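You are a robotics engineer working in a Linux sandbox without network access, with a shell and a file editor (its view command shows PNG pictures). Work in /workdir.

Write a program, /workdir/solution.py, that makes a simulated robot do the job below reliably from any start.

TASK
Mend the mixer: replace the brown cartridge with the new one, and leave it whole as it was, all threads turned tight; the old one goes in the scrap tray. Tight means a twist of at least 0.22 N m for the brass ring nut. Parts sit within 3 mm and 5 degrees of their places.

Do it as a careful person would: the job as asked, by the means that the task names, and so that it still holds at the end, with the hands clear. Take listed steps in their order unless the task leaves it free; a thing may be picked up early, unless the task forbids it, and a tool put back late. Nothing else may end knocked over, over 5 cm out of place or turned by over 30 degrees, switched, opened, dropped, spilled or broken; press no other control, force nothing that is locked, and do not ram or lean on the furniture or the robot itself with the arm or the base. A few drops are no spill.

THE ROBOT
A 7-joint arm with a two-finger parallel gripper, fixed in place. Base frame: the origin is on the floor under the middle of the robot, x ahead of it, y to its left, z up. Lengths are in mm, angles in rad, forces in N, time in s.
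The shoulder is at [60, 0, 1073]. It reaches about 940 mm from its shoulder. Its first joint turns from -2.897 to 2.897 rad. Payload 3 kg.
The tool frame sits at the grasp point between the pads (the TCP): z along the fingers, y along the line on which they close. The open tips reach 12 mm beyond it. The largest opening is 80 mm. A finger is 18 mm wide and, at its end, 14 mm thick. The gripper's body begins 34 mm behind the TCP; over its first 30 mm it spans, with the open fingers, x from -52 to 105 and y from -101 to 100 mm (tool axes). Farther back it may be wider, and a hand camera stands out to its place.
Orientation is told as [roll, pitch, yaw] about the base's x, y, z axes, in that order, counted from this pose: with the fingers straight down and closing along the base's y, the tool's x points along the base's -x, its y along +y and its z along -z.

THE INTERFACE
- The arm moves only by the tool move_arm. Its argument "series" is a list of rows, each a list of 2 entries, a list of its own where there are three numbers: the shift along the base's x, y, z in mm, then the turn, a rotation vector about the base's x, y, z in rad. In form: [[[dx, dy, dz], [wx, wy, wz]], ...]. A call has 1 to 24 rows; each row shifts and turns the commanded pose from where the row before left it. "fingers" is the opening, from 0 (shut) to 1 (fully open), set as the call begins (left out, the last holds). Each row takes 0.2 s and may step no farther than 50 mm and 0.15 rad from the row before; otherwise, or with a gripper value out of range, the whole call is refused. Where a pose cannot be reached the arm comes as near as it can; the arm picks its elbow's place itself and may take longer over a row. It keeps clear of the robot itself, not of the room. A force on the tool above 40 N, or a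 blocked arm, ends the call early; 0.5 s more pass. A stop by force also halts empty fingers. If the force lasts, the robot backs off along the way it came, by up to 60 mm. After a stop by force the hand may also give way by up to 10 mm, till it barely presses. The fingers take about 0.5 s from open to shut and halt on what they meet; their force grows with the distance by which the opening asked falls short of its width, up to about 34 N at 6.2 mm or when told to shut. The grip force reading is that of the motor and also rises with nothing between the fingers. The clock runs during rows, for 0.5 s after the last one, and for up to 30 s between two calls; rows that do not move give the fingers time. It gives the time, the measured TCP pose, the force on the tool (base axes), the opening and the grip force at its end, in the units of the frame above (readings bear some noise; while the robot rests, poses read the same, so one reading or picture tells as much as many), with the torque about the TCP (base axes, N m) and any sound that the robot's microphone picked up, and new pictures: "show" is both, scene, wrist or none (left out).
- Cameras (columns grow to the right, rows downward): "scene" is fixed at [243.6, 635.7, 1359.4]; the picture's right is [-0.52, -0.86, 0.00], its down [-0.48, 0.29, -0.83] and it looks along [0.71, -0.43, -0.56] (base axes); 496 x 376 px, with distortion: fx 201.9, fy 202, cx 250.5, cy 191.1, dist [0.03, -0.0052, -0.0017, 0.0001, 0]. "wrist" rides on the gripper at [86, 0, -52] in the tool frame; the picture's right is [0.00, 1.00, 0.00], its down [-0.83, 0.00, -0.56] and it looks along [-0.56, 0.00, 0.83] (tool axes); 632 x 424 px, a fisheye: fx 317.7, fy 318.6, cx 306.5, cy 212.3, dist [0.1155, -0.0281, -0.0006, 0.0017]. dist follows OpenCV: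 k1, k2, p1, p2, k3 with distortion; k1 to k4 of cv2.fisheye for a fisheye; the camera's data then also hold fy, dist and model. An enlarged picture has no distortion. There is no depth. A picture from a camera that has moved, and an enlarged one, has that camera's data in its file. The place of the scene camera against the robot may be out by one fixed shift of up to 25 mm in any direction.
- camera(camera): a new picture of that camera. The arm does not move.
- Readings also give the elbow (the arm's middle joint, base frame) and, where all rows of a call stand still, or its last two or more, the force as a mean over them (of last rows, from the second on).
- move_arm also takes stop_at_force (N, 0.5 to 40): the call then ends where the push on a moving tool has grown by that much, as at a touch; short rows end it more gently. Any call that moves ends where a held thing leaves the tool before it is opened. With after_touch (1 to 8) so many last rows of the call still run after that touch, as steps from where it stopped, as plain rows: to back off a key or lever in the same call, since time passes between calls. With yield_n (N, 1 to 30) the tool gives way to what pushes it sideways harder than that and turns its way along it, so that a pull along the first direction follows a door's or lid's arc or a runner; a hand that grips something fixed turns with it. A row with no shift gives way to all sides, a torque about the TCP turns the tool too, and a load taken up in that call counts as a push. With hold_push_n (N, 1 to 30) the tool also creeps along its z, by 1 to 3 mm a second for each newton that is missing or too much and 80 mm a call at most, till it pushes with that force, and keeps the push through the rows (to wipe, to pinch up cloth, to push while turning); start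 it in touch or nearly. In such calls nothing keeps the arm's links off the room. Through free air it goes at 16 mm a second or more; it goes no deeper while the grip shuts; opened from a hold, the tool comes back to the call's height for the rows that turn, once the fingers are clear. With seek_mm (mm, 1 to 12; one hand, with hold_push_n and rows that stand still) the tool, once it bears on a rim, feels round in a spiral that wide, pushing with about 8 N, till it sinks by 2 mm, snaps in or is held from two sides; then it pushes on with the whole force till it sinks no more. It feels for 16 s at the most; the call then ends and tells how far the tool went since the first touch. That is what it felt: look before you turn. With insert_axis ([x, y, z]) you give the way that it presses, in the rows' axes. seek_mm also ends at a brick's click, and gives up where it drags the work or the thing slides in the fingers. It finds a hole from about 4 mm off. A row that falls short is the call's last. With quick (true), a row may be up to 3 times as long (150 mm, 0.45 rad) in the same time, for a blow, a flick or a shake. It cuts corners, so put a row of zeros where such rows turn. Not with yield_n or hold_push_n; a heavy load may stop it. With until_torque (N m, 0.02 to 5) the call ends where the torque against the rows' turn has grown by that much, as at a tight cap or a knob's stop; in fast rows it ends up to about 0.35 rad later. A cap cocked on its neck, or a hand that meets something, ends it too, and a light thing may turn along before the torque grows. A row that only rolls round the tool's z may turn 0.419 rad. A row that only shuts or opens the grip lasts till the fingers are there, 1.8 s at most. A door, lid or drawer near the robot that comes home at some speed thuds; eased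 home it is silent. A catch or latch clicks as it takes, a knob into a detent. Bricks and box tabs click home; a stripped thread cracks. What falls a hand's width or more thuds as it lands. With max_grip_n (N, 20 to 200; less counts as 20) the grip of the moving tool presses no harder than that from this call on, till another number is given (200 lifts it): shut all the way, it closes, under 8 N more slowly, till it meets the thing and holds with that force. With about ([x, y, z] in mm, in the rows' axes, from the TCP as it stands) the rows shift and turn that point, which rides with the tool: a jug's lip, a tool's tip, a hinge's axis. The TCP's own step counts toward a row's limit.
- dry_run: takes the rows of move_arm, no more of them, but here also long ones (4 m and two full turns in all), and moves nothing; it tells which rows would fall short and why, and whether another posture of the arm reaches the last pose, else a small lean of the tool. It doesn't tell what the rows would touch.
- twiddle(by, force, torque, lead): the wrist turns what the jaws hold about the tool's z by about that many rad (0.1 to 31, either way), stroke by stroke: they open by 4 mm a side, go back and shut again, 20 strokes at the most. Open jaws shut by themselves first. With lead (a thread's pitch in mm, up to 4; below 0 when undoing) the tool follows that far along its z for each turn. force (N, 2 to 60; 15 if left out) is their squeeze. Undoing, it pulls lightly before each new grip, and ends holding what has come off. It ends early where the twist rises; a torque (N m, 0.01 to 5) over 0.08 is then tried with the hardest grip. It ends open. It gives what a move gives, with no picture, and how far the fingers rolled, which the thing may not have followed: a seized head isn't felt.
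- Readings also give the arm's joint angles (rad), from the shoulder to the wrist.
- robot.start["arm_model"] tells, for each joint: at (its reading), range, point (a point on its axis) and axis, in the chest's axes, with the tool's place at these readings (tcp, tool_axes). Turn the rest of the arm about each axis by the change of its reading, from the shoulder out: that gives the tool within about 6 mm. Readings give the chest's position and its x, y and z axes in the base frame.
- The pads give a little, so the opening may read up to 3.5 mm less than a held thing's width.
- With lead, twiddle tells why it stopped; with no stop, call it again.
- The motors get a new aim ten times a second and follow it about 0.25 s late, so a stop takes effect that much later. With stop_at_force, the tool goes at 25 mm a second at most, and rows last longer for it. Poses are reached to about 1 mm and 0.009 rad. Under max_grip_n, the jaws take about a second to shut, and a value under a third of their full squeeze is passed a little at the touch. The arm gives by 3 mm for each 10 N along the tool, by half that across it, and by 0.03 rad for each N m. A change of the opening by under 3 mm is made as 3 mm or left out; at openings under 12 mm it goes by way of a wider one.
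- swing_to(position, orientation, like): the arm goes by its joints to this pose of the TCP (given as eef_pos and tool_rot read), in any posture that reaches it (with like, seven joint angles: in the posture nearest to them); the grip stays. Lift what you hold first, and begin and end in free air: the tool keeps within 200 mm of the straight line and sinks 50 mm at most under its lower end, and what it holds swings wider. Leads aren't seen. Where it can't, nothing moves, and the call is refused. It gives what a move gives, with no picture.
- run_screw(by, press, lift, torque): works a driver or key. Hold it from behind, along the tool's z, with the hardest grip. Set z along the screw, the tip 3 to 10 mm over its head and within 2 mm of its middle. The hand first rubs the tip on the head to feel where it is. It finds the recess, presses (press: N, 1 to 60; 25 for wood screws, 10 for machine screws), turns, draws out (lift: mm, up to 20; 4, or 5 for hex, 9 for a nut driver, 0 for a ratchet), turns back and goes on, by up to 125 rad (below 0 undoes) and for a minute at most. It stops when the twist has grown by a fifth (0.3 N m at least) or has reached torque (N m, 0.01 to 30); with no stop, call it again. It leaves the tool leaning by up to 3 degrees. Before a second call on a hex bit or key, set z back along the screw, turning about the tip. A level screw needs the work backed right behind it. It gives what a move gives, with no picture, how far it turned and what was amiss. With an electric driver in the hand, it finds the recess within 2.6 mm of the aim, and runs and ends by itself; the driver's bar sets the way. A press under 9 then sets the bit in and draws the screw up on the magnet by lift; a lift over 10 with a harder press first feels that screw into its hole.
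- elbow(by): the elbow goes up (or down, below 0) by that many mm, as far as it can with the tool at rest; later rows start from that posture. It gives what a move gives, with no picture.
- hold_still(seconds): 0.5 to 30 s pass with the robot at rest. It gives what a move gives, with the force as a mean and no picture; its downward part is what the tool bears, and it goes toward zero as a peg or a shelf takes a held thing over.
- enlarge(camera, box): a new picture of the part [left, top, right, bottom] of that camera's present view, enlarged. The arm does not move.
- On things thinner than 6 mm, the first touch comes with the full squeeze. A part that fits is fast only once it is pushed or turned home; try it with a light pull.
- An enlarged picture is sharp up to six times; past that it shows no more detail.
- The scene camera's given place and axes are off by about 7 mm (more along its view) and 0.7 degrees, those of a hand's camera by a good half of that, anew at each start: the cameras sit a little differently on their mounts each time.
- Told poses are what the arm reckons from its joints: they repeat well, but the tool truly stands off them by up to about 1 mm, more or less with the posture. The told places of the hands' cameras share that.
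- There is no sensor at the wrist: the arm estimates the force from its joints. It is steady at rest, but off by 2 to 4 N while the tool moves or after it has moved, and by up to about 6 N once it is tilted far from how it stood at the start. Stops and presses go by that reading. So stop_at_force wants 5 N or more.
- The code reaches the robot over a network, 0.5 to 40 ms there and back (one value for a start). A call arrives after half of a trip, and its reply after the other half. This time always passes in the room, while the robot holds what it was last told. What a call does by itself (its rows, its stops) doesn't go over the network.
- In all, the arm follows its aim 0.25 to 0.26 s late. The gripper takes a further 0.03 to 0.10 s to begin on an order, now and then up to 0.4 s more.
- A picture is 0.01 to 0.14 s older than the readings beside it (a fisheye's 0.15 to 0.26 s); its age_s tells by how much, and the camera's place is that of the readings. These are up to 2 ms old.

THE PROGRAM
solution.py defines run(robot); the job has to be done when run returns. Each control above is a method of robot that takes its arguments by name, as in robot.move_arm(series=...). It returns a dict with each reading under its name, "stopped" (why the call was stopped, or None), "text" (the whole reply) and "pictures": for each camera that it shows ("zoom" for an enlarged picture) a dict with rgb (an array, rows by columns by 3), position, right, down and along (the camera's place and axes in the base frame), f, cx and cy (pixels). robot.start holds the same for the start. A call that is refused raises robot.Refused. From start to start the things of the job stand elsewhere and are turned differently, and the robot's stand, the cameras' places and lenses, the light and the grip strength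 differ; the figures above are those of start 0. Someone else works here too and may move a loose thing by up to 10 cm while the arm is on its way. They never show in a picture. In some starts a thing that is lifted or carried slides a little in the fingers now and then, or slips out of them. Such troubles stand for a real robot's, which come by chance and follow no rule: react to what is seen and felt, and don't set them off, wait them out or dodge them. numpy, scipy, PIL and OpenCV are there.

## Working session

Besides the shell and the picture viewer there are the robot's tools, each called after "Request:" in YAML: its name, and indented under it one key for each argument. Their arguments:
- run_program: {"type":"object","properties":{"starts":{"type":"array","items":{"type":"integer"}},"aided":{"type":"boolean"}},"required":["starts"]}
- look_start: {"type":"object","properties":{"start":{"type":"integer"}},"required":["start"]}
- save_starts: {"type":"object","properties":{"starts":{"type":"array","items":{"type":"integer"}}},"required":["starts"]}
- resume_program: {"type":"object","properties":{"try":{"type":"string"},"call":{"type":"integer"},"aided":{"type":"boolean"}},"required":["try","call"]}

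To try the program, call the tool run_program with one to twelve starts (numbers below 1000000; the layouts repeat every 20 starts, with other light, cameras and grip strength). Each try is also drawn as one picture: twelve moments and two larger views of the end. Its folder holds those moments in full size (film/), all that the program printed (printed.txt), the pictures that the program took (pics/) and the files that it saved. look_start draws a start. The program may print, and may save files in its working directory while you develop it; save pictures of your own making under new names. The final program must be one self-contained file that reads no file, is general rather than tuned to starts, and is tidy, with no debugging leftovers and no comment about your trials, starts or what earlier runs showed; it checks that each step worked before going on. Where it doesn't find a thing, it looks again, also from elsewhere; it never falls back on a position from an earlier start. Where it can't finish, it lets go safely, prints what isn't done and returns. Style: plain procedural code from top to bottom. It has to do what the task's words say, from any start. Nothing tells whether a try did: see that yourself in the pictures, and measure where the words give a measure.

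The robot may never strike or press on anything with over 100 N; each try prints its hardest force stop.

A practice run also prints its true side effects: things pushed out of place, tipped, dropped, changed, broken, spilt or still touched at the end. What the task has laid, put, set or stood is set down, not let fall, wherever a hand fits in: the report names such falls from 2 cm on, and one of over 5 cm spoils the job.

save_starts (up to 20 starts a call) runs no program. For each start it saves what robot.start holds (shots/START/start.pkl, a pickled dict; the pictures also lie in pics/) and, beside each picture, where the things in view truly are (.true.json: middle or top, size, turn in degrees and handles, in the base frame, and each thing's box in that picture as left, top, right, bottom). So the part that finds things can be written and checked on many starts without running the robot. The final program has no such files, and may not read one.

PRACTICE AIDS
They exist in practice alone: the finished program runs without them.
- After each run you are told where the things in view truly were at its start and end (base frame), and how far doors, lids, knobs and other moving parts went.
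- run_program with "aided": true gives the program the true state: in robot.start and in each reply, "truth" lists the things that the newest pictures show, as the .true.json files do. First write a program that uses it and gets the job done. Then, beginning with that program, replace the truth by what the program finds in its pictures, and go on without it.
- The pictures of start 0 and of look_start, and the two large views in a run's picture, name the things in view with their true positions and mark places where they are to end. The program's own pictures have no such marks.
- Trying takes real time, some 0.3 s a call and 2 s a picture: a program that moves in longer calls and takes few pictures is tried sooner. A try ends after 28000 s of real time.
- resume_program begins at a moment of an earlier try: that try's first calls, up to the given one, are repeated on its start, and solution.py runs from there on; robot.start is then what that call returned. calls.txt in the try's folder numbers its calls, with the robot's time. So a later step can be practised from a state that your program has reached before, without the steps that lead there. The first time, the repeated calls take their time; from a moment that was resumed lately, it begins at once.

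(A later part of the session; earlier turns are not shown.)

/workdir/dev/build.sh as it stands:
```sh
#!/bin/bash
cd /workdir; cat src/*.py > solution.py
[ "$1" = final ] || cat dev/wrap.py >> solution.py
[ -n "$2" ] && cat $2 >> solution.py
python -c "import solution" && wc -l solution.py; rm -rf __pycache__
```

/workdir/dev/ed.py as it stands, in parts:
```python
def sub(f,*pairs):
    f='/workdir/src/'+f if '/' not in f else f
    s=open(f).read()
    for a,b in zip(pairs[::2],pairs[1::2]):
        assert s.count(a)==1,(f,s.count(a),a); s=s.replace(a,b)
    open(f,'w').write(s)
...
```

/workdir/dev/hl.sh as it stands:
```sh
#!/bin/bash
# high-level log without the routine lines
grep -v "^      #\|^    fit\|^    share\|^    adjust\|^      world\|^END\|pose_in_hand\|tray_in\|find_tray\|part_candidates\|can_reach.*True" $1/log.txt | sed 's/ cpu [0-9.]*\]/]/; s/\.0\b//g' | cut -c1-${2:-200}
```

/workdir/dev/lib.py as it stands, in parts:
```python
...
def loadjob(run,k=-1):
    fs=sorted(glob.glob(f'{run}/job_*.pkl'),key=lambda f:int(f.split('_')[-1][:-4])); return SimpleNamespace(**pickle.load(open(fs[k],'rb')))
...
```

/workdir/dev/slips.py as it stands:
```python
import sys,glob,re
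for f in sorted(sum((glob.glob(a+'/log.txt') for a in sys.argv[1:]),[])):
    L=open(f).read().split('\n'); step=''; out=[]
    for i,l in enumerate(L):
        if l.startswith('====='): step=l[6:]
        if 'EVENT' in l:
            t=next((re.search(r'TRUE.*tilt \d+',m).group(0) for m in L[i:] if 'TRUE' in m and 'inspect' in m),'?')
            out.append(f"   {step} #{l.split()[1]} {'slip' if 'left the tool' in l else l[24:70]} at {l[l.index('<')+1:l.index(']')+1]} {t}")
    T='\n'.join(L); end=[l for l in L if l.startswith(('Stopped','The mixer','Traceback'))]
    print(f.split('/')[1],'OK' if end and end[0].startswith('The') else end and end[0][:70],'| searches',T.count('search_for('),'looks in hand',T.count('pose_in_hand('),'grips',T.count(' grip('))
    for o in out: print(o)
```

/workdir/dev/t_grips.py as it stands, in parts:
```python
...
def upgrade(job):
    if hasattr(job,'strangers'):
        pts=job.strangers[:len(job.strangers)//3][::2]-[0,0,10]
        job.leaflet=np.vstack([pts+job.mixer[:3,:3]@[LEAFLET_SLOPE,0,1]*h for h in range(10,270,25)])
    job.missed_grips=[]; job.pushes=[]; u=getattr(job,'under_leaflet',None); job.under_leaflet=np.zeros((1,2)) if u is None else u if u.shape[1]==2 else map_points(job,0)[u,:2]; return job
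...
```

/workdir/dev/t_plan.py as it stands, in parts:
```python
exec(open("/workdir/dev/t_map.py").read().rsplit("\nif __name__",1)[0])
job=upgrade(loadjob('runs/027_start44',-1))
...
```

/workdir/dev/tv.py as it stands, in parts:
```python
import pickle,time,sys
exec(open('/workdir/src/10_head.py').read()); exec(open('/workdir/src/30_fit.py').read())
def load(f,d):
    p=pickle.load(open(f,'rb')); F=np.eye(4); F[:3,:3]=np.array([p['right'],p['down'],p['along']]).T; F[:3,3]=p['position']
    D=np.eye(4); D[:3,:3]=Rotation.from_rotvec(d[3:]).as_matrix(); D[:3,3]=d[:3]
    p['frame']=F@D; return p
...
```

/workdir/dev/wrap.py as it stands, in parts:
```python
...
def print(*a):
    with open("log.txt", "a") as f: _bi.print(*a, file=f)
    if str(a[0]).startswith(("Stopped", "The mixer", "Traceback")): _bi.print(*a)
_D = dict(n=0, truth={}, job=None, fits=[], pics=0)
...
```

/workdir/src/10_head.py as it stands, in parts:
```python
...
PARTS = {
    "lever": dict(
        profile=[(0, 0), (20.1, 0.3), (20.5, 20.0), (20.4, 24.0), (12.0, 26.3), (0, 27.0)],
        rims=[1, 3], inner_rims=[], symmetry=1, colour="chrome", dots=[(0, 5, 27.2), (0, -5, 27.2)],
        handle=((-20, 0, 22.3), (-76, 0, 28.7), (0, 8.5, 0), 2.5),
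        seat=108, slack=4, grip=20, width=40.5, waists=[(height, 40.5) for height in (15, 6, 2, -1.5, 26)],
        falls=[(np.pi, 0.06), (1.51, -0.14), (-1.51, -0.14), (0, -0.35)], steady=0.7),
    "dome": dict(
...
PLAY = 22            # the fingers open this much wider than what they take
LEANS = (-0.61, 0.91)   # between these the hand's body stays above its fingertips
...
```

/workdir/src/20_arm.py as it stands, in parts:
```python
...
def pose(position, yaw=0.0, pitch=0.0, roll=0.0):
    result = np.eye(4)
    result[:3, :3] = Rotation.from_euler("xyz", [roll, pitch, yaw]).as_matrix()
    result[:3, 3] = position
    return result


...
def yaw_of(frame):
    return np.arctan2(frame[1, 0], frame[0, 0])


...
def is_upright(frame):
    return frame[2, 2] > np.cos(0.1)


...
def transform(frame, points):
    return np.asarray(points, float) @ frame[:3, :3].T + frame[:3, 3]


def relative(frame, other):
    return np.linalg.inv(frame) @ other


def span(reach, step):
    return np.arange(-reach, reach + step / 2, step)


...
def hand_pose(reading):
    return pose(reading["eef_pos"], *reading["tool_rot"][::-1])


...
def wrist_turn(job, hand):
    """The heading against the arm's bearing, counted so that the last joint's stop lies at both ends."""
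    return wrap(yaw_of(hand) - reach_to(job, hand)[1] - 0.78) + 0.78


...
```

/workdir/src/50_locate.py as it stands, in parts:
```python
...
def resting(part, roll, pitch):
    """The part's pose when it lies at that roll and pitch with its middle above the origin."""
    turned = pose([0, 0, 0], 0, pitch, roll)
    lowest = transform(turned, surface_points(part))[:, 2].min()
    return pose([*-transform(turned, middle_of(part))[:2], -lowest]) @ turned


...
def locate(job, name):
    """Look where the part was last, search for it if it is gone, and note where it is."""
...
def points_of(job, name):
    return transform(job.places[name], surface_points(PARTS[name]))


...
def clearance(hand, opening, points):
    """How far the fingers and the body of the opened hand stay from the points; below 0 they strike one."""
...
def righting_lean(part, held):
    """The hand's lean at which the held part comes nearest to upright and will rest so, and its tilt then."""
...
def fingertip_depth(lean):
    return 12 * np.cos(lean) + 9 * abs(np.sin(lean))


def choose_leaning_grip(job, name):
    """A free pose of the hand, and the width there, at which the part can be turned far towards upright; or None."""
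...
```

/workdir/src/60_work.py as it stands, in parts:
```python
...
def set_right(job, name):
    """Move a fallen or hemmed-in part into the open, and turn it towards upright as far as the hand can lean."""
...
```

```bash
cd /workdir && dev/hl.sh runs/038_start107 190 | grep -v "inspect\|^ *dry" | head -70; cat dev/t_map.py | head -40
```

```text
===== survey bench
  measure_mixer(<[-1.4, -0.3, -3] [0, 0, 0.4]>, ((., [0, 5, 135.2], [300.23, 432.74]), (., [0, -5, 135.2], [281.3, 436.2]), (., [34, 50, 6], [386.69, 268.53]))) -> True [#20]
  find_mixer() -> None [#20]
   mixer [656.17 300.89 740.38] 44.81 mount <[-0.4, 1.2, -3.2] [-0.1, 0.1, -0.1]>  TRUE [-0, 1.6, 73.6] yaw 0 tilt 0
  locate(new cartridge) -> <[-121.8, 81.5, 0] [0, 0, 0]> TRUE [-122, 82.6, -0.4] yaw 59 tilt 0 [#29]
  map_bench() -> None [#29]
  survey(bench) -> None [#29]
===== take_off lever
  choose_grip(lever, <[0, 0, 108] [0, 0, 0]>) -> <[0, 0, 128] [0, 0, 0]> [#29]
  grip(lever, <[0, 0, 128] [0, 0, 0]>, 40.50) -> True [#33]
  pick_up(lever) -> 0.00 [#35]
  choose_spot(lever) -> <[32, 144, 0] [0, 0, 0]> [#35]
  EVENT 39 stopped in row 1: the held thing left the tool; the commanded pose is  <[30.7, 144.3, 87.2] [-0.1, 0.2, -0.2]>
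  set_down(lever, <[32, 144, 0] [0, 0, 0]>, <[0.8, -0.6, -20.1] [-0.1, 0.2, 0.3]>) -> False [#41]
  park(lever, 0.00) -> False [#41]
  search_for(lever) -> <[80.9, 265.6, 19.9] [86.5, -8, -69.3]> [#50]
  locate(lever) -> <[80.9, 265.6, 19.9] [86.5, -8, -69.3]> TRUE [83.9, 287.1, -11.4] yaw -1 tilt 87 [#50]
  first_in_reach() -> (<[75.3, 263.5, 20.3] [-0, -0.1, 17.1]>, 40.50) [#51]
  choose_leaning_grip(lever) -> (<[75.3, 263.5, 20.3] [-0, -0.1, 17.1]>, 40.50) [#51]
  grip(lever, <[75.3, 263.5, 20.3] [-0, -0.1, 17.1]>, 40.50, 11.00) -> True [#55]
  choose_spot(lever, (0.91, -0.34)) -> <[16, 224, 0] [0, 0, 0]> [#57]
  EVENT 58 stopped in row 5: the held thing left the tool; the commanded pose is  <[51.5, 247.2, 165.4] [-0.1, -0.1, 47.5]>
  set_down(lever, <[15.6, 227.4, 11.1] [34.4, -2.1, 10.1]>, <[6, 0.3, -0.4] [86.4, -8, -86.4]>) -> False [#62]
  set_right(lever) -> None [#62]
  pick_up(lever) -> None [#62]
  search_for(lever) -> <[130.5, 331, 27] [180, 3.4, -33.3]> [#72]
  locate(lever) -> <[130.5, 331, 27] [180, 3.4, -33.3]> TRUE [82.5, 363.8, -5.4] yaw 147 tilt 177 [#72]
  first_in_reach() -> (<[130.6, 330.9, 28.5] [0, -35, 56.7]>, 40.50) [#73]
  choose_leaning_grip(lever) -> (<[130.6, 330.9, 28.5] [0, -35, 56.7]>, 40.50) [#73]
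  grip(lever, <[130.6, 330.9, 28.5] [0, -35, 56.7]>, 40.50, 11.00) -> True [#78]
  choose_spot(lever, (-0.61, 0.91)) -> <[0, 272, 0] [0, 0, 0]> [#80]
  set_down(lever, <[0.1, 270.5, 21.6] [92.9, 0.2, 2.4]>, <[-0.9, 0.1, -1.2] [145, 2.8, -92]>) -> True [#89]
  set_right(lever) -> None [#89]
  pick_up(lever) -> None [#89]
  locate(lever) -> <[-4.4, 272.4, 19.9] [86.5, -8, 4.1]> TRUE [-22.6, 282.3, -11.4] yaw 72 tilt 87 [#95]
  first_in_reach() -> (<[-4, 266.4, 20.3] [-0, -0.1, 90.2]>, 40.50) [#96]
  choose_leaning_grip(lever) -> (<[-4, 266.4, 20.3] [-0, -0.1, 90.2]>, 40.50) [#96]
  grip(lever, <[-4, 266.4, 20.3] [-0, -0.1, 90.2]>, 40.50, 11.00) -> True [#100]
  choose_spot(lever, (0.91, -0.34)) -> <[16, 224, 0] [0, 0, 0]> [#102]
  set_down(lever, <[15.6, 227.4, 11.1] [34.4, -1.9, 10.2]>, <[6, 0.4, -0.4] [86.4, -8, -86.1]>) -> True [#111]
  set_right(lever) -> None [#111]
  pick_up(lever) -> None [#111]
  search_for(lever) -> <[13.1, 154.8, 27] [180, 3.4, -13.4]> [#121]
  locate(lever) -> <[13.1, 154.8, 27] [180, 3.4, -13.4]> TRUE [-43, 168.3, -5.4] yaw 167 tilt 177 [#121]
  first_in_reach() -> (<[13.2, 154.8, 28.5] [0, -35, -103.4]>, 40.50) [#122]
  choose_leaning_grip(lever) -> (<[13.2, 154.8, 28.5] [0, -35, -103.4]>, 40.50) [#122]
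  grip(lever, <[13.2, 154.8, 28.5] [0, -35, -103.4]>, 40.50, 11.00) -> True [#127]
  choose_spot(lever, (-0.61, 0.91)) -> <[0, 272, 0] [0, 0, 0]> [#129]
  set_down(lever, <[0.2, 270.5, 21.6] [-92.9, 0.2, -170.7]>, <[-0.9, -0.1, -1.2] [-145, 2.8, 92]>) -> True [#139]
  set_right(lever) -> None [#139]
  pick_up(lever) -> None [#139]
  locate(lever) -> <[3.1, 273.3, 19.9] [-86.5, -8, -171.1]> TRUE [18.4, 287.6, -11.4] yaw 121 tilt 87 [#145]
  first_in_reach() -> (<[4.1, 267.4, 20.3] [0, -0.1, 101.4]>, 40.50) [#146]
  choose_leaning_grip(lever) -> (<[4.1, 267.4, 20.3] [0, -0.1, 101.4]>, 40.50) [#146]
  grip(lever, <[4.1, 267.4, 20.3] [0, -0.1, 101.4]>, 40.50, 11.00) -> True [#150]
  choose_spot(lever, (0.91, -0.34)) -> <[16, 224, 0] [0, 0, 0]> [#152]
  EVENT 154 stopped in row 9: the held thing left the tool; the commanded pose is  <[16, 224.2, 165.4] [-0.4, 52.2, 91.4]>
  set_down(lever, <[16.1, 227.4, 11] [-34.2, -2.9, 173.6]>, <[6, -0.2, -0.4] [-86.4, -8, 87.5]>) -> False [#157]
  set_right(lever) -> None [#157]
  pick_up(lever) -> None [#157]
  search_for(lever) -> None [#194]
  give_up() -> None [#197]
Stopped because the lever was not found. Not done: take off the lever, take off the dome, take off the ring, take off the nut, scrap the old cartridge, put on the new cartridge, put on the n
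exec(open('/workdir/dev/t_grips.py').read().split("if __name__")[0])
def remap(run,k=4):
    job=upgrade(loadjob(run,k))
    ps=[p for p in (loadp(run,i) for i in ids(run)[:22]) if p.get('model')=='fisheye' and p['mixer'] is not None][:3]
    it=iter(ps); G=globals(); keep={n:G[n] for n in ('lookout','locate')}; old=dict(job.places); first=loadjob(run,0).places
    job.reading=dict(job.reading,opening=80); job.places=dict(first); job.leaflet=np.empty((0,3))
    G['lookout']=lambda *a: next(it)
    def loc(job,n): job.places[n]=first[n]
    G['locate']=loc
    map_bench(job); G.update(keep); job.places=old; return job
if __name__=='__main__':
  ims=[]
  for run in sorted(sum((glob.glob(a) for a in sys.argv[1:]),[])):
    job=remap(run)
    im=np.dstack([job.table*60+job.bare*100]*3).astype(np.uint8)
    P=map_points(job,0); d=np.hypot(P[...,0]-job.shoulder[0],P[...,1]-job.shoulder[1])
    for r in (330,650,750): im[abs(d-r)<2.5]=(255,100,0)
    o=transform(np.linalg.inv(job.mixer),obstacles(job))
    for x,y,z in o:
        i,j=int((y+640)/4),int((x+400)/4)
        if 0<=i<im.shape[0] and 0<=j<im.shape[1] and z<140: im[i,j]=(0,int(255-z*1.5),255)
    for l in open(run+'/log.txt'):
        if l.startswith('END') and 'leaflet' in l:
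            t=eval(l[4:]); T=relative(job.mixer,pose(t['centre'],np.radians(t['yaw'])))
            q=transform(T,[(a*210,b*96.5,0) for a,b in ((-1,-1),(1,-1),(1,1),(-1,1))])
            cv2.polylines(im,[np.round(np.c_[(q[:,0]+400)/4,(q[:,1]+640)/4]).astype(np.int32)],True,(0,255,0))
    im=np.ascontiguousarray(im.transpose(1,0,2)[::-1,::-1]); cv2.putText(im,run[-2:],(2,14),0,.5,(0,255,0),1); ims.append(im)
  mont(ims,4,'/tmp/m.png')
```

```bash
cd /workdir && dev/build.sh dev && cat > dev/t_lever.py <<'EOF'
exec(open("/workdir/dev/t_map.py").read().rsplit("\nif __name__",1)[0])
job=upgrade(loadjob('runs/038_start107',0))
part=PARTS['lever']
for fall in part['falls']:
    place=job.mixer@pose([0,270,0],0.07)@resting(part,*fall)
    job.places['lever']=place
    own=points_of(job,'lever')
    headings=[t for t in span(np.pi,np.pi/32) if abs([-np.sin(t),np.cos(t),0]@place[:3,2])<0.06]
    if place[2,2]<-0.7: headings=yaw_of(place)+np.array([-np.pi/2,np.pi/2])
    print('fall',fall,np.round(headings,2))
    rows=[]
    for (rank,(height,width)),heading,lean in product(enumerate(part['waists']),headings,np.linspace(*LEANS,11)):
        hand=pose(transform(place,[0,0,height]),heading,lean)
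        hand[2,3]=max(hand[2,3],own[:,2].min()+fingertip_depth(lean)+2)
        room=clearance(hand,width+PLAY/2,own)
        if room>1:
            l,tilt=righting_lean(part,relative(hand,place))
            cost=4*tilt+rank+abs(lean)+0.3*abs(wrist_turn(job,hand))-0.9*min(room,5)
            rows.append((round(cost,2),rank,height,round(heading,2),round(lean,2),round(room,1),round(l,2),round(tilt,2)))
    for r in sorted(rows)[:14]: print('  ',[float(x) for x in r])
EOF
OMP_NUM_THREADS=1 python dev/t_lever.py; grep -h "set_down(lever" runs/0[23]*/log.txt | grep -v "\[0.0, 0.0, 0.0\]>, <\|\[-0.0, 0.0, 0.0\]>, <" | wc -l
```

```text
1419 solution.py
fall (3.141592653589793, 0.06) [-0.72  2.42]
   [6.49, 3.0, -1.5, 2.42, -0.61, 4.5, 0.91, 1.62]
   [6.5, 3.0, -1.5, -0.72, -0.61, 4.5, 0.91, 1.62]
   [6.72, 3.0, -1.5, 2.42, 0.91, 4.6, -0.61, 1.62]
   [6.74, 3.0, -1.5, -0.72, 0.91, 4.6, -0.61, 1.62]
   [6.82, 2.0, 2.0, 2.42, 0.91, 3.4, -0.61, 1.62]
   [6.83, 2.0, 2.0, -0.72, 0.91, 3.4, -0.61, 1.62]
   [7.86, 2.0, 2.0, 2.42, -0.61, 1.9, 0.91, 1.62]
   [7.87, 2.0, 2.0, -0.72, -0.61, 1.9, 0.91, 1.62]
   [10.77, 2.0, 2.0, 2.42, -0.0, 4.7, -0.0, 3.14]
   [10.79, 2.0, 2.0, -0.72, -0.0, 4.7, -0.0, 3.14]
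   [11.02, 2.0, 2.0, 2.42, -0.15, 4.6, -0.15, 3.14]
   [11.02, 2.0, 2.0, 2.42, 0.15, 4.6, 0.15, 3.14]
   [11.04, 2.0, 2.0, -0.72, -0.15, 4.6, -0.15, 3.14]
   [11.04, 2.0, 2.0, -0.72, 0.15, 4.6, 0.15, 3.14]
fall (1.51, -0.14) [-0.79 -0.69  2.36  2.45]
   [-0.67, 1.0, 6.0, 2.36, -0.0, 5.2, 0.91, 0.6]
   [-0.55, 2.0, 2.0, 2.36, -0.31, 5.0, 0.91, 0.29]
   [-0.54, 1.0, 6.0, 2.36, -0.15, 4.4, 0.91, 0.45]
   [-0.21, 2.0, 2.0, 2.36, -0.46, 4.1, 0.91, 0.14]
   [-0.09, 2.0, 2.0, 2.36, -0.15, 5.0, 0.91, 0.45]
   [-0.09, 2.0, 2.0, 2.45, -0.15, 5.2, 0.91, 0.45]
   [0.36, 2.0, 2.0, 2.45, -0.0, 5.2, 0.91, 0.6]
   [0.37, 2.0, 2.0, 2.36, -0.0, 5.0, 0.91, 0.6]
   [0.42, 3.0, -1.5, 2.36, -0.31, 5.1, 0.91, 0.29]
   [0.45, 3.0, -1.5, 2.45, -0.31, 5.4, 0.91, 0.29]
   [0.56, 1.0, 6.0, 2.36, -0.31, 2.6, 0.91, 0.29]
   [0.6, 2.0, 2.0, 2.45, -0.31, 3.7, 0.91, 0.29]
   [0.73, 2.0, 2.0, -0.79, 0.3, 5.0, -0.61, 0.6]
   [0.88, 3.0, -1.5, 2.36, -0.15, 5.3, 0.91, 0.45]
fall (-1.51, -0.14) [-0.69  2.45]
   [-0.55, 2.0, 2.0, -0.69, -0.31, 5.3, 0.91, 0.29]
   [-0.44, 1.0, 6.0, -0.69, -0.0, 4.8, 0.91, 0.6]
   [-0.09, 2.0, 2.0, -0.69, -0.15, 5.3, 0.91, 0.45]
   [0.35, 1.0, 6.0, -0.69, -0.15, 3.4, 0.91, 0.45]
   [0.36, 2.0, 2.0, -0.69, -0.0, 5.4, 0.91, 0.6]
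   [0.45, 3.0, -1.5, -0.69, -0.31, 5.5, 0.91, 0.29]
   [0.6, 2.0, 2.0, -0.69, -0.46, 3.2, 0.91, 0.14]
   [0.67, 2.0, 2.0, 2.45, 0.3, 5.3, -0.61, 0.6]
   [0.9, 3.0, -1.5, -0.69, -0.15, 5.5, 0.91, 0.45]
   [1.08, 3.0, -1.5, -0.69, -0.46, 3.8, 0.91, 0.14]
   [1.36, 3.0, -1.5, -0.69, -0.0, 5.5, 0.91, 0.6]
   [1.42, 1.0, 6.0, -0.69, -0.31, 1.7, 0.91, 0.29]
   [1.68, 3.0, -1.5, 2.45, 0.3, 5.5, -0.61, 0.6]
   [1.77, 2.0, 2.0, 2.45, 0.45, 3.3, -0.61, 0.45]
fall (0, -0.35) [-2.45 -2.36 -2.26 -2.16  0.69  0.79  0.88  0.98]
   [-4.5, 0.0, 15.0, 0.88, -0.0, 5.2, 0.35, 0.0]
   [-4.47, 0.0, 15.0, 0.79, -0.0, 5.2, 0.35, 0.0]
   [-4.47, 0.0, 15.0, 0.98, -0.0, 5.1, 0.35, 0.0]
   [-4.44, 0.0, 15.0, 0.69, -0.0, 5.1, 0.34, 0.0]
   [-4.35, 0.0, 15.0, 0.88, -0.15, 5.2, 0.2, 0.0]
   [-4.35, 0.0, 15.0, 0.88, 0.15, 5.2, 0.5, 0.0]
   [-4.32, 0.0, 15.0, 0.79, -0.15, 5.2, 0.2, 0.0]
   [-4.32, 0.0, 15.0, 0.79, 0.15, 5.2, 0.5, 0.0]
   [-4.32, 0.0, 15.0, 0.98, -0.15, 5.1, 0.19, 0.0]
   [-4.32, 0.0, 15.0, 0.98, 0.15, 5.1, 0.5, 0.0]
   [-4.29, 0.0, 15.0, 0.69, -0.15, 5.1, 0.19, 0.0]
   [-4.29, 0.0, 15.0, 0.69, 0.15, 5.1, 0.5, 0.0]
   [-4.2, 0.0, 15.0, 0.88, 0.3, 5.2, 0.65, 0.0]
   [-4.19, 0.0, 15.0, 0.88, -0.31, 5.2, 0.04, 0.0]
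96
```

```bash
cd /workdir && cat > dev/t_rights.py <<'EOF'
import re,glob,sys
import numpy as np
from scipy.spatial.transform import Rotation as R
name=sys.argv[1]
for f in sorted(glob.glob('runs/0[23]*/log.txt')):
    L=open(f).read().split('\n'); last=None; grip=None
    for l in L:
        if l.startswith('  choose_leaning_grip('+name): 
            m=re.search(r'-> \(<\[(.*?)\] \[(.*?)\]>',l); grip=m and eval(m.group(2))[1]
        m=re.match(r'  set_down\(%s, <\[(.*?)\] \[(.*?)\]>, <\[(.*?)\] \[(.*?)\]>\) -> (\w+)'%name,l)
        if m:
            e=eval(m.group(2)); t=np.degrees(np.arccos(R.from_euler('xyz',e,degrees=True).as_matrix()[2,2]))
            last=(t,m.group(5),eval(m.group(3))[2]) if t>3 and grip is not None else None
        m=re.match(r'  locate\(%s\) -> <\[(.*?)\] \[(.*?)\]>'%name,l)
        if m and last:
            e=eval(m.group(2)); t=np.degrees(np.arccos(R.from_euler('xyz',e,degrees=True).as_matrix()[2,2]))
            if last[1]=='True': print(f[5:-8],'grip lean',grip,'released',round(last[0]),'z',last[2],'->',round(t))
            last=None; grip=None
EOF
python dev/t_rights.py lever
```

```text
028_start50 grip lean -0.1 released 178 z 2.0 -> 178
028_start50 grip lean -35.0 released 93 z -1.2 -> 101
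029_start50 grip lean 52.1 released 93 z 1.2 -> 88
029_start50 grip lean -17.5 released 19 z -2.0 -> 177
029_start50 grip lean -35.0 released 93 z 1.6 -> 87
029_start50 grip lean -17.5 released 17 z -2.1 -> 177
029_start50 grip lean -35.0 released 93 z 1.6 -> 87
029_start50 grip lean -17.5 released 17 z -2.1 -> 177
029_start50 grip lean -8.8 released 26 z -1.3 -> 20
031_start61 grip lean -0.1 released 177 z -1.5 -> 177
031_start61 grip lean -35.0 released 93 z -1.2 -> 87
031_start61 grip lean -35.0 released 93 z -1.2 -> 87
031_start61 grip lean -35.0 released 93 z -1.2 -> 87
031_start61 grip lean -0.1 released 177 z 2.0 -> 177
031_start61 grip lean -35.0 released 93 z -1.2 -> 87
031_start61 grip lean -35.0 released 93 z -1.2 -> 87
031_start61 grip lean -35.0 released 93 z -1.2 -> 87
036_start81 grip lean -0.1 released 3 z -13.8 -> 0
036_start85 grip lean -35.0 released 94 z -1.2 -> 99
036_start85 grip lean -8.8 released 38 z -0.0 -> 0
038_start101 grip lean -35.0 released 93 z -1.2 -> 87
038_start101 grip lean -0.1 released 34 z -0.4 -> 177
038_start101 grip lean -35.0 released 93 z -1.2 -> 86
038_start107 grip lean -35.0 released 93 z -1.2 -> 87
038_start107 grip lean -0.1 released 34 z -0.4 -> 177
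038_start107 grip lean -35.0 released 93 z -1.2 -> 87
```

```bash
cd /workdir && ls runs | grep "^03[0-4]" | tr '\n' ' '; for r in runs/03[234]*; do echo "== $r"; dev/hl.sh $r 170 | grep "lever" | grep "choose_leaning\|set_down\|locate\|EVENT" | head -14; done; cat dev/x_probe2.py
```

```text
030_start48 030_start50 030_start51 030_start52 030_start53 030_start54 031_start55 031_start56 031_start57 031_start58 031_start59 031_start60 031_start61 031_start62 031_start63 031_start64 031_start65 031_start66 032_start61 033_start61 034_start61 == runs/032_start61
== runs/033_start61
== runs/034_start61

def _run(robot):
    def tell(tag, r):
        t = [t for t in r.get("truth") or [] if t["name"] == "chrome lever"]
        _bi.print(tag, r["eef_pos"], r["opening"], r["force"], t and {k: t[0][k] for k in ("centre", "yaw", "tilt", "foot_top_z")})
        if "wrist" in r.get("pictures", {}): cv2.imwrite(f"q_{tag}.png", r["pictures"]["wrist"]["rgb"][::-1, ::-1, ::-1])
    z = [[[0, 0, 0], [0, 0, 0]]]
    r = robot.move_arm(series=z * 2, fingers=0.64, show="wrist"); tell("1", r)
    axis = -hand_pose(r)[:3, 1]
    for k in range(5):
        tell(f"1{k}", robot.move_arm(series=[[[0, 0, 0.05], (axis * 1.25 / 10).tolist()]] * 2, show="wrist"))
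    for k in range(2):
        tell(f"2{k}", robot.move_arm(series=[[[-33 / 8, 22.6 / 8, 0], [0, 0, 0]]] * 3, show="wrist"))
    for k in range(2):
        tell(f"3{k}", robot.move_arm(series=[[[0, 0, 10], [0, 0, 0]]] * 3, show="wrist"))
```

```bash
cd /workdir && sed -n '/#102 /,/#112 /p' runs/038_start107/log.txt | grep "^      #" | cut -c1-230; cat runs/038_start107/calls.txt | sed -n '95,116p' | cut -c1-120
```

```text
      #102 t241.5 d[0.0, 0.0, 114.7] w0.00  <[-4.0, 265.9, 165.8] [-0.2, -0.1, 90.5]> F [-0.8, 1.7, -1.1] Tz -0.15 o 40.4 31.8  
      #103 t243.1 d[44.0, -16.0, 0.0] w0.02  <[15.8, 223.2, 164.7] [-0.2, 0.0, 91.4]> F [-0.4, 2.4, -0.6] Tz 0.04 o 40.4 32.2  
      #104 t245.4 d[0.0, 0.0, 0.0] w0.00  <[16.0, 223.3, 164.9] [0.1, 52.1, 91.9]> F [2.3, 0.4, -1.2] Tz -0.05 o 40.4 31.6  
      #105 t246.7 d[-0.5, 0.5, -78.9] w-0.01  <[16.1, 224.2, 86.1] [-0.1, 52.2, 91.6]> F [1.0, 2.2, -1.4] Tz -0.02 o 40.4 32.2  
      #106 t249.9 d[0.0, 0.0, -54.0] w0.00 {'stop_at_force': 15} <[16.2, 224.0, 32.7] [-0.0, 52.1, 91.7]> F [0.5, 0.2, -1.6] Tz 0.21 o 40.4 32.1  
      #107 t252.2 d[-0.1, -0.1, -28.7] w-0.00 {'stop_at_force': 7} <[16.8, 223.8, 16.2] [-0.0, 52.1, 91.7]> F [1.4, 1.1, -0.5] Tz -0.05 o 40.4 31.9 STOP stopped in row 9: the force on the tool changed by as much as was asked; the 
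      #108 t253.4 d[0, 0, 0] w0.00 {'fingers': 0.64} <[16.8, 223.8, 16.1] [-0.0, 52.1, 91.7]> F [1.4, 1.0, -0.2] Tz -0.05 o 51.2 0.0  
      #109 t256.1 d[0.0, 0.0, 1.0] w-0.00  <[16.3, 224.1, 17.1] [0.3, -19.0, 91.6]> F [-2.3, -0.1, 0.0] Tz -0.07 o 51.2 0.0  
      #110 t258.2 d[-29.0, 27.5, 0.0] w0.00  <[14.8, 263.7, 17.4] [0.1, -19.4, 91.6]> F [-0.6, 0.6, 0.5] Tz -0.01 o 51.2 0.1  
      #111 t260.3 d[0.0, 0.0, 147.8] w0.00  <[14.6, 264.3, 165.0] [0.1, -19.4, 91.5]> F [-0.2, -0.2, -0.2] Tz -0.02 o 51.2 0.0  
      #112 t261.5 d[0, 0, 0] w0.00 {'fingers': 1.0} <[14.8, 263.7, 165.2] [0.1, -19.4, 91.6]> F [-0.3, -0.3, 0.2] Tz -0.07 o 80.0 0.0  
95 218.9 s enlarge
96 229.5 s dry_run
97 231.2 s move_arm
98 233.2 s move_arm
99 235.5 s move_arm
100 237.3 s move_arm
101 239.8 s move_arm
102 241.5 s move_arm
103 243.1 s move_arm
104 245.4 s move_arm
105 246.7 s move_arm
106 249.9 s move_arm
107 252.2 s move_arm
108 253.4 s move_arm
109 256.1 s move_arm
110 258.2 s move_arm
111 260.3 s move_arm
112 261.5 s move_arm
113 262.7 s move_arm
114 266.2 s move_arm
115 266.3 s enlarge
116 277.6 s move_arm
```

```bash
cd /workdir && cat dev/x_drop2.py | head -40; cat dev/ed.py; grep -n "def upgrade" -A14 dev/*.py | head -40; grep -n "def loadjob" -A8 dev/lib.py
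```

```text
_rng = {}
_DROP = dict(p=0.45, names=None, most=1)
_travel0 = travel
def travel(job, hand, *a, **k):
    if "r" not in _rng: _rng["r"] = np.random.default_rng(int(job.lens["rgb"].astype(int).sum()) + _DROP.get("seed", 0)); _rng["n"] = {}
    r = _rng["r"]
    key = (job.load, job.bore_is_free)
    if (holds(job) and job.play == PLAY and np.linalg.norm(hand[:2, 3] - job.aim[:2, 3]) > 50 and _rng["n"].get(key, 0) < _DROP["most"]
            and (not _DROP["names"] or job.load in _DROP["names"])):
        _rng["n"][key] = _rng["n"].get(key, 0) + 1
        if r.random() < _DROP["p"]:
            rise(job)
            rad = max(p[0] for p in PARTS[job.load]["profile"])
            others = obstacles(job, but=job.load)
            for _ in range(50):
                xy = [r.uniform(-105, -50), r.choice([-1, 1]) * (14 + rad + r.uniform(3, 12))] if r.random() < 0.7 else [r.uniform(-20, 10), r.choice([-1, 1]) * (25 + rad + r.uniform(3, 8))]
                mine = lambda h: transform(h @ pose([0, 0, -PARTS[job.load]["grip"]]), surface_points(PARTS[job.load]))
                for z in range(int(PARTS[job.load]["grip"]) + 9, 130, 3):
                    mid = job.mixer @ pose([*xy, z])
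                    if clearance(mid, 80, others) > 4 and distances(mine(mid), others).min() > 2: break
                else: continue
                break
            settle(job, raised(mid, TRAVEL - z)); move(job, mid, step=15, still=2, stop_at_force=15)
            move(job, job.aim, still=3, fingers=1.0); rise(job); move(job, job.aim, fingers=0.0, still=3)
            job.slipped_at = job.aim
            print("  EVENT", _D["n"], "DROP left the tool", job.load, np.round(xy), z)
            return False
    return _travel0(job, hand, *a, **k)
def sub(f,*pairs):
    f='/workdir/src/'+f if '/' not in f else f
    s=open(f).read()
    for a,b in zip(pairs[::2],pairs[1::2]):
        assert s.count(a)==1,(f,s.count(a),a); s=s.replace(a,b)
    open(f,'w').write(s)
def between(f,a,b,new):
    f='/workdir/src/'+f; s=open(f).read(); i=s.index(a); j=s.index(b,i+1) if b else len(s); open(f,'w').write(s[:i]+new+s[j:])
dev/t_grips.py:3:def upgrade(job):
dev/t_grips.py-4-    if hasattr(job,'strangers'):
dev/t_grips.py-5-        pts=job.strangers[:len(job.strangers)//3][::2]-[0,0,10]
dev/t_grips.py-6-        job.leaflet=np.vstack([pts+job.mixer[:3,:3]@[LEAFLET_SLOPE,0,1]*h for h in range(10,270,25)])
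dev/t_grips.py-7-    job.missed_grips=[]; job.pushes=[]; u=getattr(job,'under_leaflet',None); job.under_leaflet=np.zeros((1,2)) if u is None else u if u.shape[1]==2 else map_points(job,0)[u,:2]; return job
dev/t_grips.py-8-if __name__=='__main__':
dev/t_grips.py-9-  for run in sorted(glob.glob('runs/02[23]_*')):
dev/t_grips.py-10-    job=upgrade(loadjob(run,4)); out=[]
dev/t_grips.py-11-    L=open(run+'/log.txt').read(); m=re.search(r'find_key\(.*-> <\[.*\] \[.*, (.*)\]>',L)
dev/t_grips.py-12-    for name in COVERS+['new cartridge']:
dev/t_grips.py-13-        place=job.places[name]
dev/t_grips.py-14-        if name=='new cartridge' and m: place=pose(place[:3,3],yaw_of(job.mixer)+np.radians(float(m.group(1))))
dev/t_grips.py-15-        h=choose_grip(job,name,place)
dev/t_grips.py-16-        out.append(None if h is None else (round(clearance(h,PARTS[name]['width']+PLAY,obstacles(job,name))),round(np.degrees(yaw_of(relative(job.mixer,h))))))
dev/t_grips.py-17-    t=time.time(); s=choose_spot(job,'nut',LEANS)
6:def loadjob(run,k=-1):
7-    fs=sorted(glob.glob(f'{run}/job_*.pkl'),key=lambda f:int(f.split('_')[-1][:-4])); return SimpleNamespace(**pickle.load(open(fs[k],'rb')))
8-def draw(p,part,T,scale=1.0,label='',col=(0,255,0)):
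9-    im=cv2.resize(p['rgb'],None,fx=scale,fy=scale,interpolation=cv2.INTER_CUBIC if scale>=1 else cv2.INTER_AREA).copy()
10-    if part is not None:
11-        e=visible_edges(part,relative(T,p['frame'])[:3,3])[0][::2]
12-        for q in project(p,transform(T,e))[0]: cv2.circle(im,tuple(np.round(((q+.5)*scale-.5)*8).astype(int)),5,col,-1,cv2.LINE_AA,3)
13-    im=np.ascontiguousarray(im[::-1,::-1,::-1]); cv2.putText(im,label,(4,16),0,.5,(0,255,255),1); return im
14-def mont(ims,n,f='/workdir/pics/m.png'):
```

```bash
cd /workdir && python - <<'EOF'
exec(open('dev/ed.py').read())
sub('10_head.py', "(0, -0.35)], steady=0.7),", "(0, -0.35)], steady=0.35),")
EOF
cat > dev/x_res.py <<'EOF'

def _run(robot):
    job = SimpleNamespace(**_pk.load(open("/workdir/runs/038_start107/job_29.pkl", "rb")))
    job.robot, job.reading, job.aim = robot, robot.start, hand_pose(robot.start)
    _D["job"] = job
    job.places["lever"] = job.mixer @ pose([-4.4, 272.4, 19.9], *np.radians([4.1, -8, 86.5]))
    for _ in range(3):
        set_right(job, "lever")
        if is_upright(locate(job, "lever")): break
EOF
dev/build.sh dev dev/x_res.py
```

```text
1428 solution.py
```

Request:
resume_program:
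  try: "038_start107"
  call: 95
  aided: true

```text
start 107: the program ran to its end; ended at 260 s after 23 calls; force stops 0; side effects: none; picture: runs/039_start107/film.png
truly, at the start (base frame, mm): cartridge middle [511.0, 275.0, 774.0], turned 14.0 degrees; chrome dome middle [655.0, 302.0, 830.0], turned -45.0 degrees; chrome lever middle [636.0, 282.0, 864.0], turned -45.0 degrees; scrap tray top [683.0, 165.0, 744.0], turned -80.0 degrees; scrap tray middle [683.0, 165.0, 753.0], turned -80.0 degrees
truly, at the end (base frame, mm): cartridge middle [511.0, 275.0, 774.0], turned 14.0 degrees; red limit ring middle [655.0, 302.0, 837.0], turned -45.0 degrees; chrome dome middle [655.0, 302.0, 830.0], turned -45.0 degrees; chrome lever middle [508.0, 442.0, 756.0], turned -10.0 degrees; brown cartridge middle [656.0, 303.0, 832.0], turned -45.0 degrees; scrap tray top [683.0, 165.0, 744.0], turned -80.0 degrees; tap leaflet middle [874.0, 482.0, 873.0], turned -32.0 degrees; scrap tray middle [683.0, 165.0, 753.0], turned -80.0 degrees
```

```bash
cd /workdir && dev/hl.sh runs/039_start107 190 | grep -v "inspect\|^ *dry" | head -30
```

```text
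  first_in_reach() -> (<[-4.3, 270.4, 20] [0, -17.5, 90.2]>, 40.50) [#1]
  choose_leaning_grip(lever) -> (<[-4.3, 270.4, 20] [0, -17.5, 90.2]>, 40.50) [#1]
  grip(lever, <[-4.3, 270.4, 20] [0, -17.5, 90.2]>, 40.50, 11.00) -> True [#6]
  choose_spot(lever, (0.91, -0.34)) -> <[16, 224, 0] [0, 0, 0]> [#8]
  set_down(lever, <[15.9, 224.6, 5.6] [17.2, 0.9, 10.4]>, <[1.9, 0.1, -0.7] [68.9, -6.5, -83.9]>) -> False [#18]
  set_right(lever) -> None [#18]
  locate(lever) -> <[17.3, 219.2, 0] [0, 0, 34.6]> TRUE [17.5, 220.8, -0.4] yaw 35 tilt 0 [#22]
```

```bash
cd /workdir && sed -i 's/pose(\[-4.4, 272.4, 19.9\], \*np.radians(\[4.1, -8, 86.5\]))/pose([3.1, 273.3, 19.9], *np.radians([-171.1, -8, -86.5]))/' dev/x_res.py && dev/build.sh dev dev/x_res.py
```

```text
1428 solution.py
```

Request:
resume_program:
  try: "038_start107"
  call: 145
  aided: true

```text
start 107: the program ran to its end; ended at 402 s after 23 calls; force stops 0; side effects: none; picture: runs/040_start107/film.png
truly, at the start (base frame, mm): cartridge middle [511.0, 275.0, 774.0], turned 14.0 degrees; chrome dome middle [655.0, 302.0, 830.0], turned -45.0 degrees; chrome lever middle [636.0, 282.0, 864.0], turned -45.0 degrees; scrap tray top [683.0, 165.0, 744.0], turned -80.0 degrees; scrap tray middle [683.0, 165.0, 753.0], turned -80.0 degrees
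truly, at the end (base frame, mm): cartridge middle [511.0, 275.0, 774.0], turned 14.0 degrees; red limit ring middle [655.0, 302.0, 837.0], turned -45.0 degrees; chrome dome middle [655.0, 302.0, 830.0], turned -45.0 degrees; chrome lever middle [540.0, 473.0, 756.0], turned 100.0 degrees; brown cartridge middle [656.0, 303.0, 832.0], turned -45.0 degrees; scrap tray top [683.0, 165.0, 744.0], turned -80.0 degrees; tap leaflet middle [874.0, 482.0, 873.0], turned -32.0 degrees; scrap tray middle [683.0, 165.0, 753.0], turned -80.0 degrees
```

```bash
cd /workdir && dev/hl.sh runs/040_start107 190 | grep -v "inspect\|^ *dry" | head -30; python dev/slips.py 'runs/03[5-8]*' | tail -40
```

```text
  first_in_reach() -> (<[3.4, 271.3, 20] [0, -17.5, 101.4]>, 40.50) [#1]
  choose_leaning_grip(lever) -> (<[3.4, 271.3, 20] [0, -17.5, 101.4]>, 40.50) [#1]
  grip(lever, <[3.4, 271.3, 20] [0, -17.5, 101.4]>, 40.50, 11.00) -> True [#6]
  choose_spot(lever, (0.91, -0.34)) -> <[16, 224, 0] [0, 0, 0]> [#8]
  set_down(lever, <[16.1, 224.6, 5.6] [-17, -0.4, 173.1]>, <[1.9, -0.1, -0.7] [-68.9, -6.9, 85.2]>) -> False [#18]
  set_right(lever) -> None [#18]
  locate(lever) -> <[15.7, 218.7, 0] [0, 0, 145.2]> TRUE [15.6, 220.1, -0.4] yaw 145 tilt 0 [#22]
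037_start100 OK | searches 0 looks in hand 10 grips 10
037_start101 Traceback (most recent call last): | searches 0 looks in hand 0 grips 0
037_start90 OK | searches 1 looks in hand 10 grips 11
037_start91 OK | searches 0 looks in hand 10 grips 10
037_start92 OK | searches 2 looks in hand 10 grips 12
   put_on dome #312 slip at [38.6, 86.5, 164.6] TRUE [72.8, 145.4, 0.0] yaw 2 tilt 0
037_start93 OK | searches 1 looks in hand 10 grips 11
037_start94 OK | searches 0 looks in hand 10 grips 10
037_start95 OK | searches 1 looks in hand 10 grips 13
   put_on nut #196 slip at [48.3, 240.6, 104.7] TRUE [49.1, 183.1, 0.8] yaw -135 tilt 180
037_start96 OK | searches 0 looks in hand 10 grips 10
037_start97 OK | searches 0 looks in hand 10 grips 10
037_start98 OK | searches 0 looks in hand 11 grips 10
037_start99 OK | searches 0 looks in hand 10 grips 10
038_start101 OK | searches 9 looks in hand 9 grips 21
   take_off lever #34 slip at [-0.4, -0.6, 156.5] TRUE [-51.1, 76.7, -6.0] yaw 133 tilt 87
   take_off lever #193 slip at [-63.4, -352.7, 76.8] TRUE [-15.6, -240.5, -5.0] yaw 120 tilt 177
   take_off lever #289 slip at [-62.6, 400.5, 165.7] TRUE [-25.9, 200.4, -23.0] yaw -67 tilt 24
   take_off nut #404 slip at [-128.3, 287.1, 165.3] TRUE [-126.9, 289.2, -0.0] yaw -72 tilt 0
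   put_on ring #569 slip at [-79.6, 368.1, 25.8] TRUE [-79.7, 367.8, -0.0] yaw 1 tilt 0
   put_on ring #580 slip at [-79.2, 368.6, 138.2] TRUE [-83.2, 365.6, -0.0] yaw 1 tilt 0
   put_on ring #592 slip at [-1.3, 0.0, 164.2] TRUE [56.5, 150.2, -2.0] yaw 54 tilt 166
   put_on lever #677 slip at [-63.7, -305.8, 115.1] TRUE [-82.1, -335.0, -0.0] yaw -155 tilt 0
038_start102 OK | searches 2 looks in hand 11 grips 14
   scrap old cartridge #136 slip at [-128.7, -117.6, 176.8] TRUE [-84.5, -168.7, -5.1] yaw -100 tilt 90
038_start103 OK | searches 0 looks in hand 11 grips 10
   put_on nut #254 ow 1: the force on the tool passed its limit a at [-0.7, 0.1, 92.4] TRUE [-0.7, -0.2, 76.2] yaw -52 tilt 0
038_start104 OK | searches 1 looks in hand 10 grips 12
   put_on nut #215 slip at [-64.0, 422.8, 32.1] TRUE [-66.0, 429.2, -0.6] yaw -46 tilt 0
038_start105 OK | searches 0 looks in hand 11 grips 10
038_start106 OK | searches 0 looks in hand 11 grips 10
038_start107 Stopped because the lever was not found. Not done: take off the lever, | searches 4 looks in hand 1 grips 6
   take_off lever #39 slip at [30.7, 144.3, 87.2] TRUE [83.9, 287.1, -11.4] yaw -1 tilt 87
   take_off lever #58 slip at [51.5, 247.2, 165.4] TRUE [82.5, 363.8, -5.4] yaw 147 tilt 177
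   take_off lever #154 slip at [16.0, 224.2, 165.4] TRUE [152.9, -226.1, -21.4] yaw 174 tilt 21
038_start108 OK | searches 0 looks in hand 10 grips 10
038_start109 OK | searches 0 looks in hand 10 grips 10
038_start110 OK | searches 0 looks in hand 10 grips 10
038_start111 OK | searches 0 looks in hand 10 grips 10
038_start112 OK | searches 0 looks in hand 10 grips 10
```

```bash
cd /workdir && cp -r src dev/keep/src_040 && dev/build.sh final && python -m pyflakes solution.py 2>&1 | head; grep -n "open(\|truth\|print(" solution.py; awk 'length>120' solution.py | wc -l
```

```text
1329 solution.py
python3.13: No module named pyflakes
1326:            print(f"Stopped because {trouble}. Not done: {left}.")
1329:    print("The mixer is mended and the old cartridge is in the scrap tray.")
0
```

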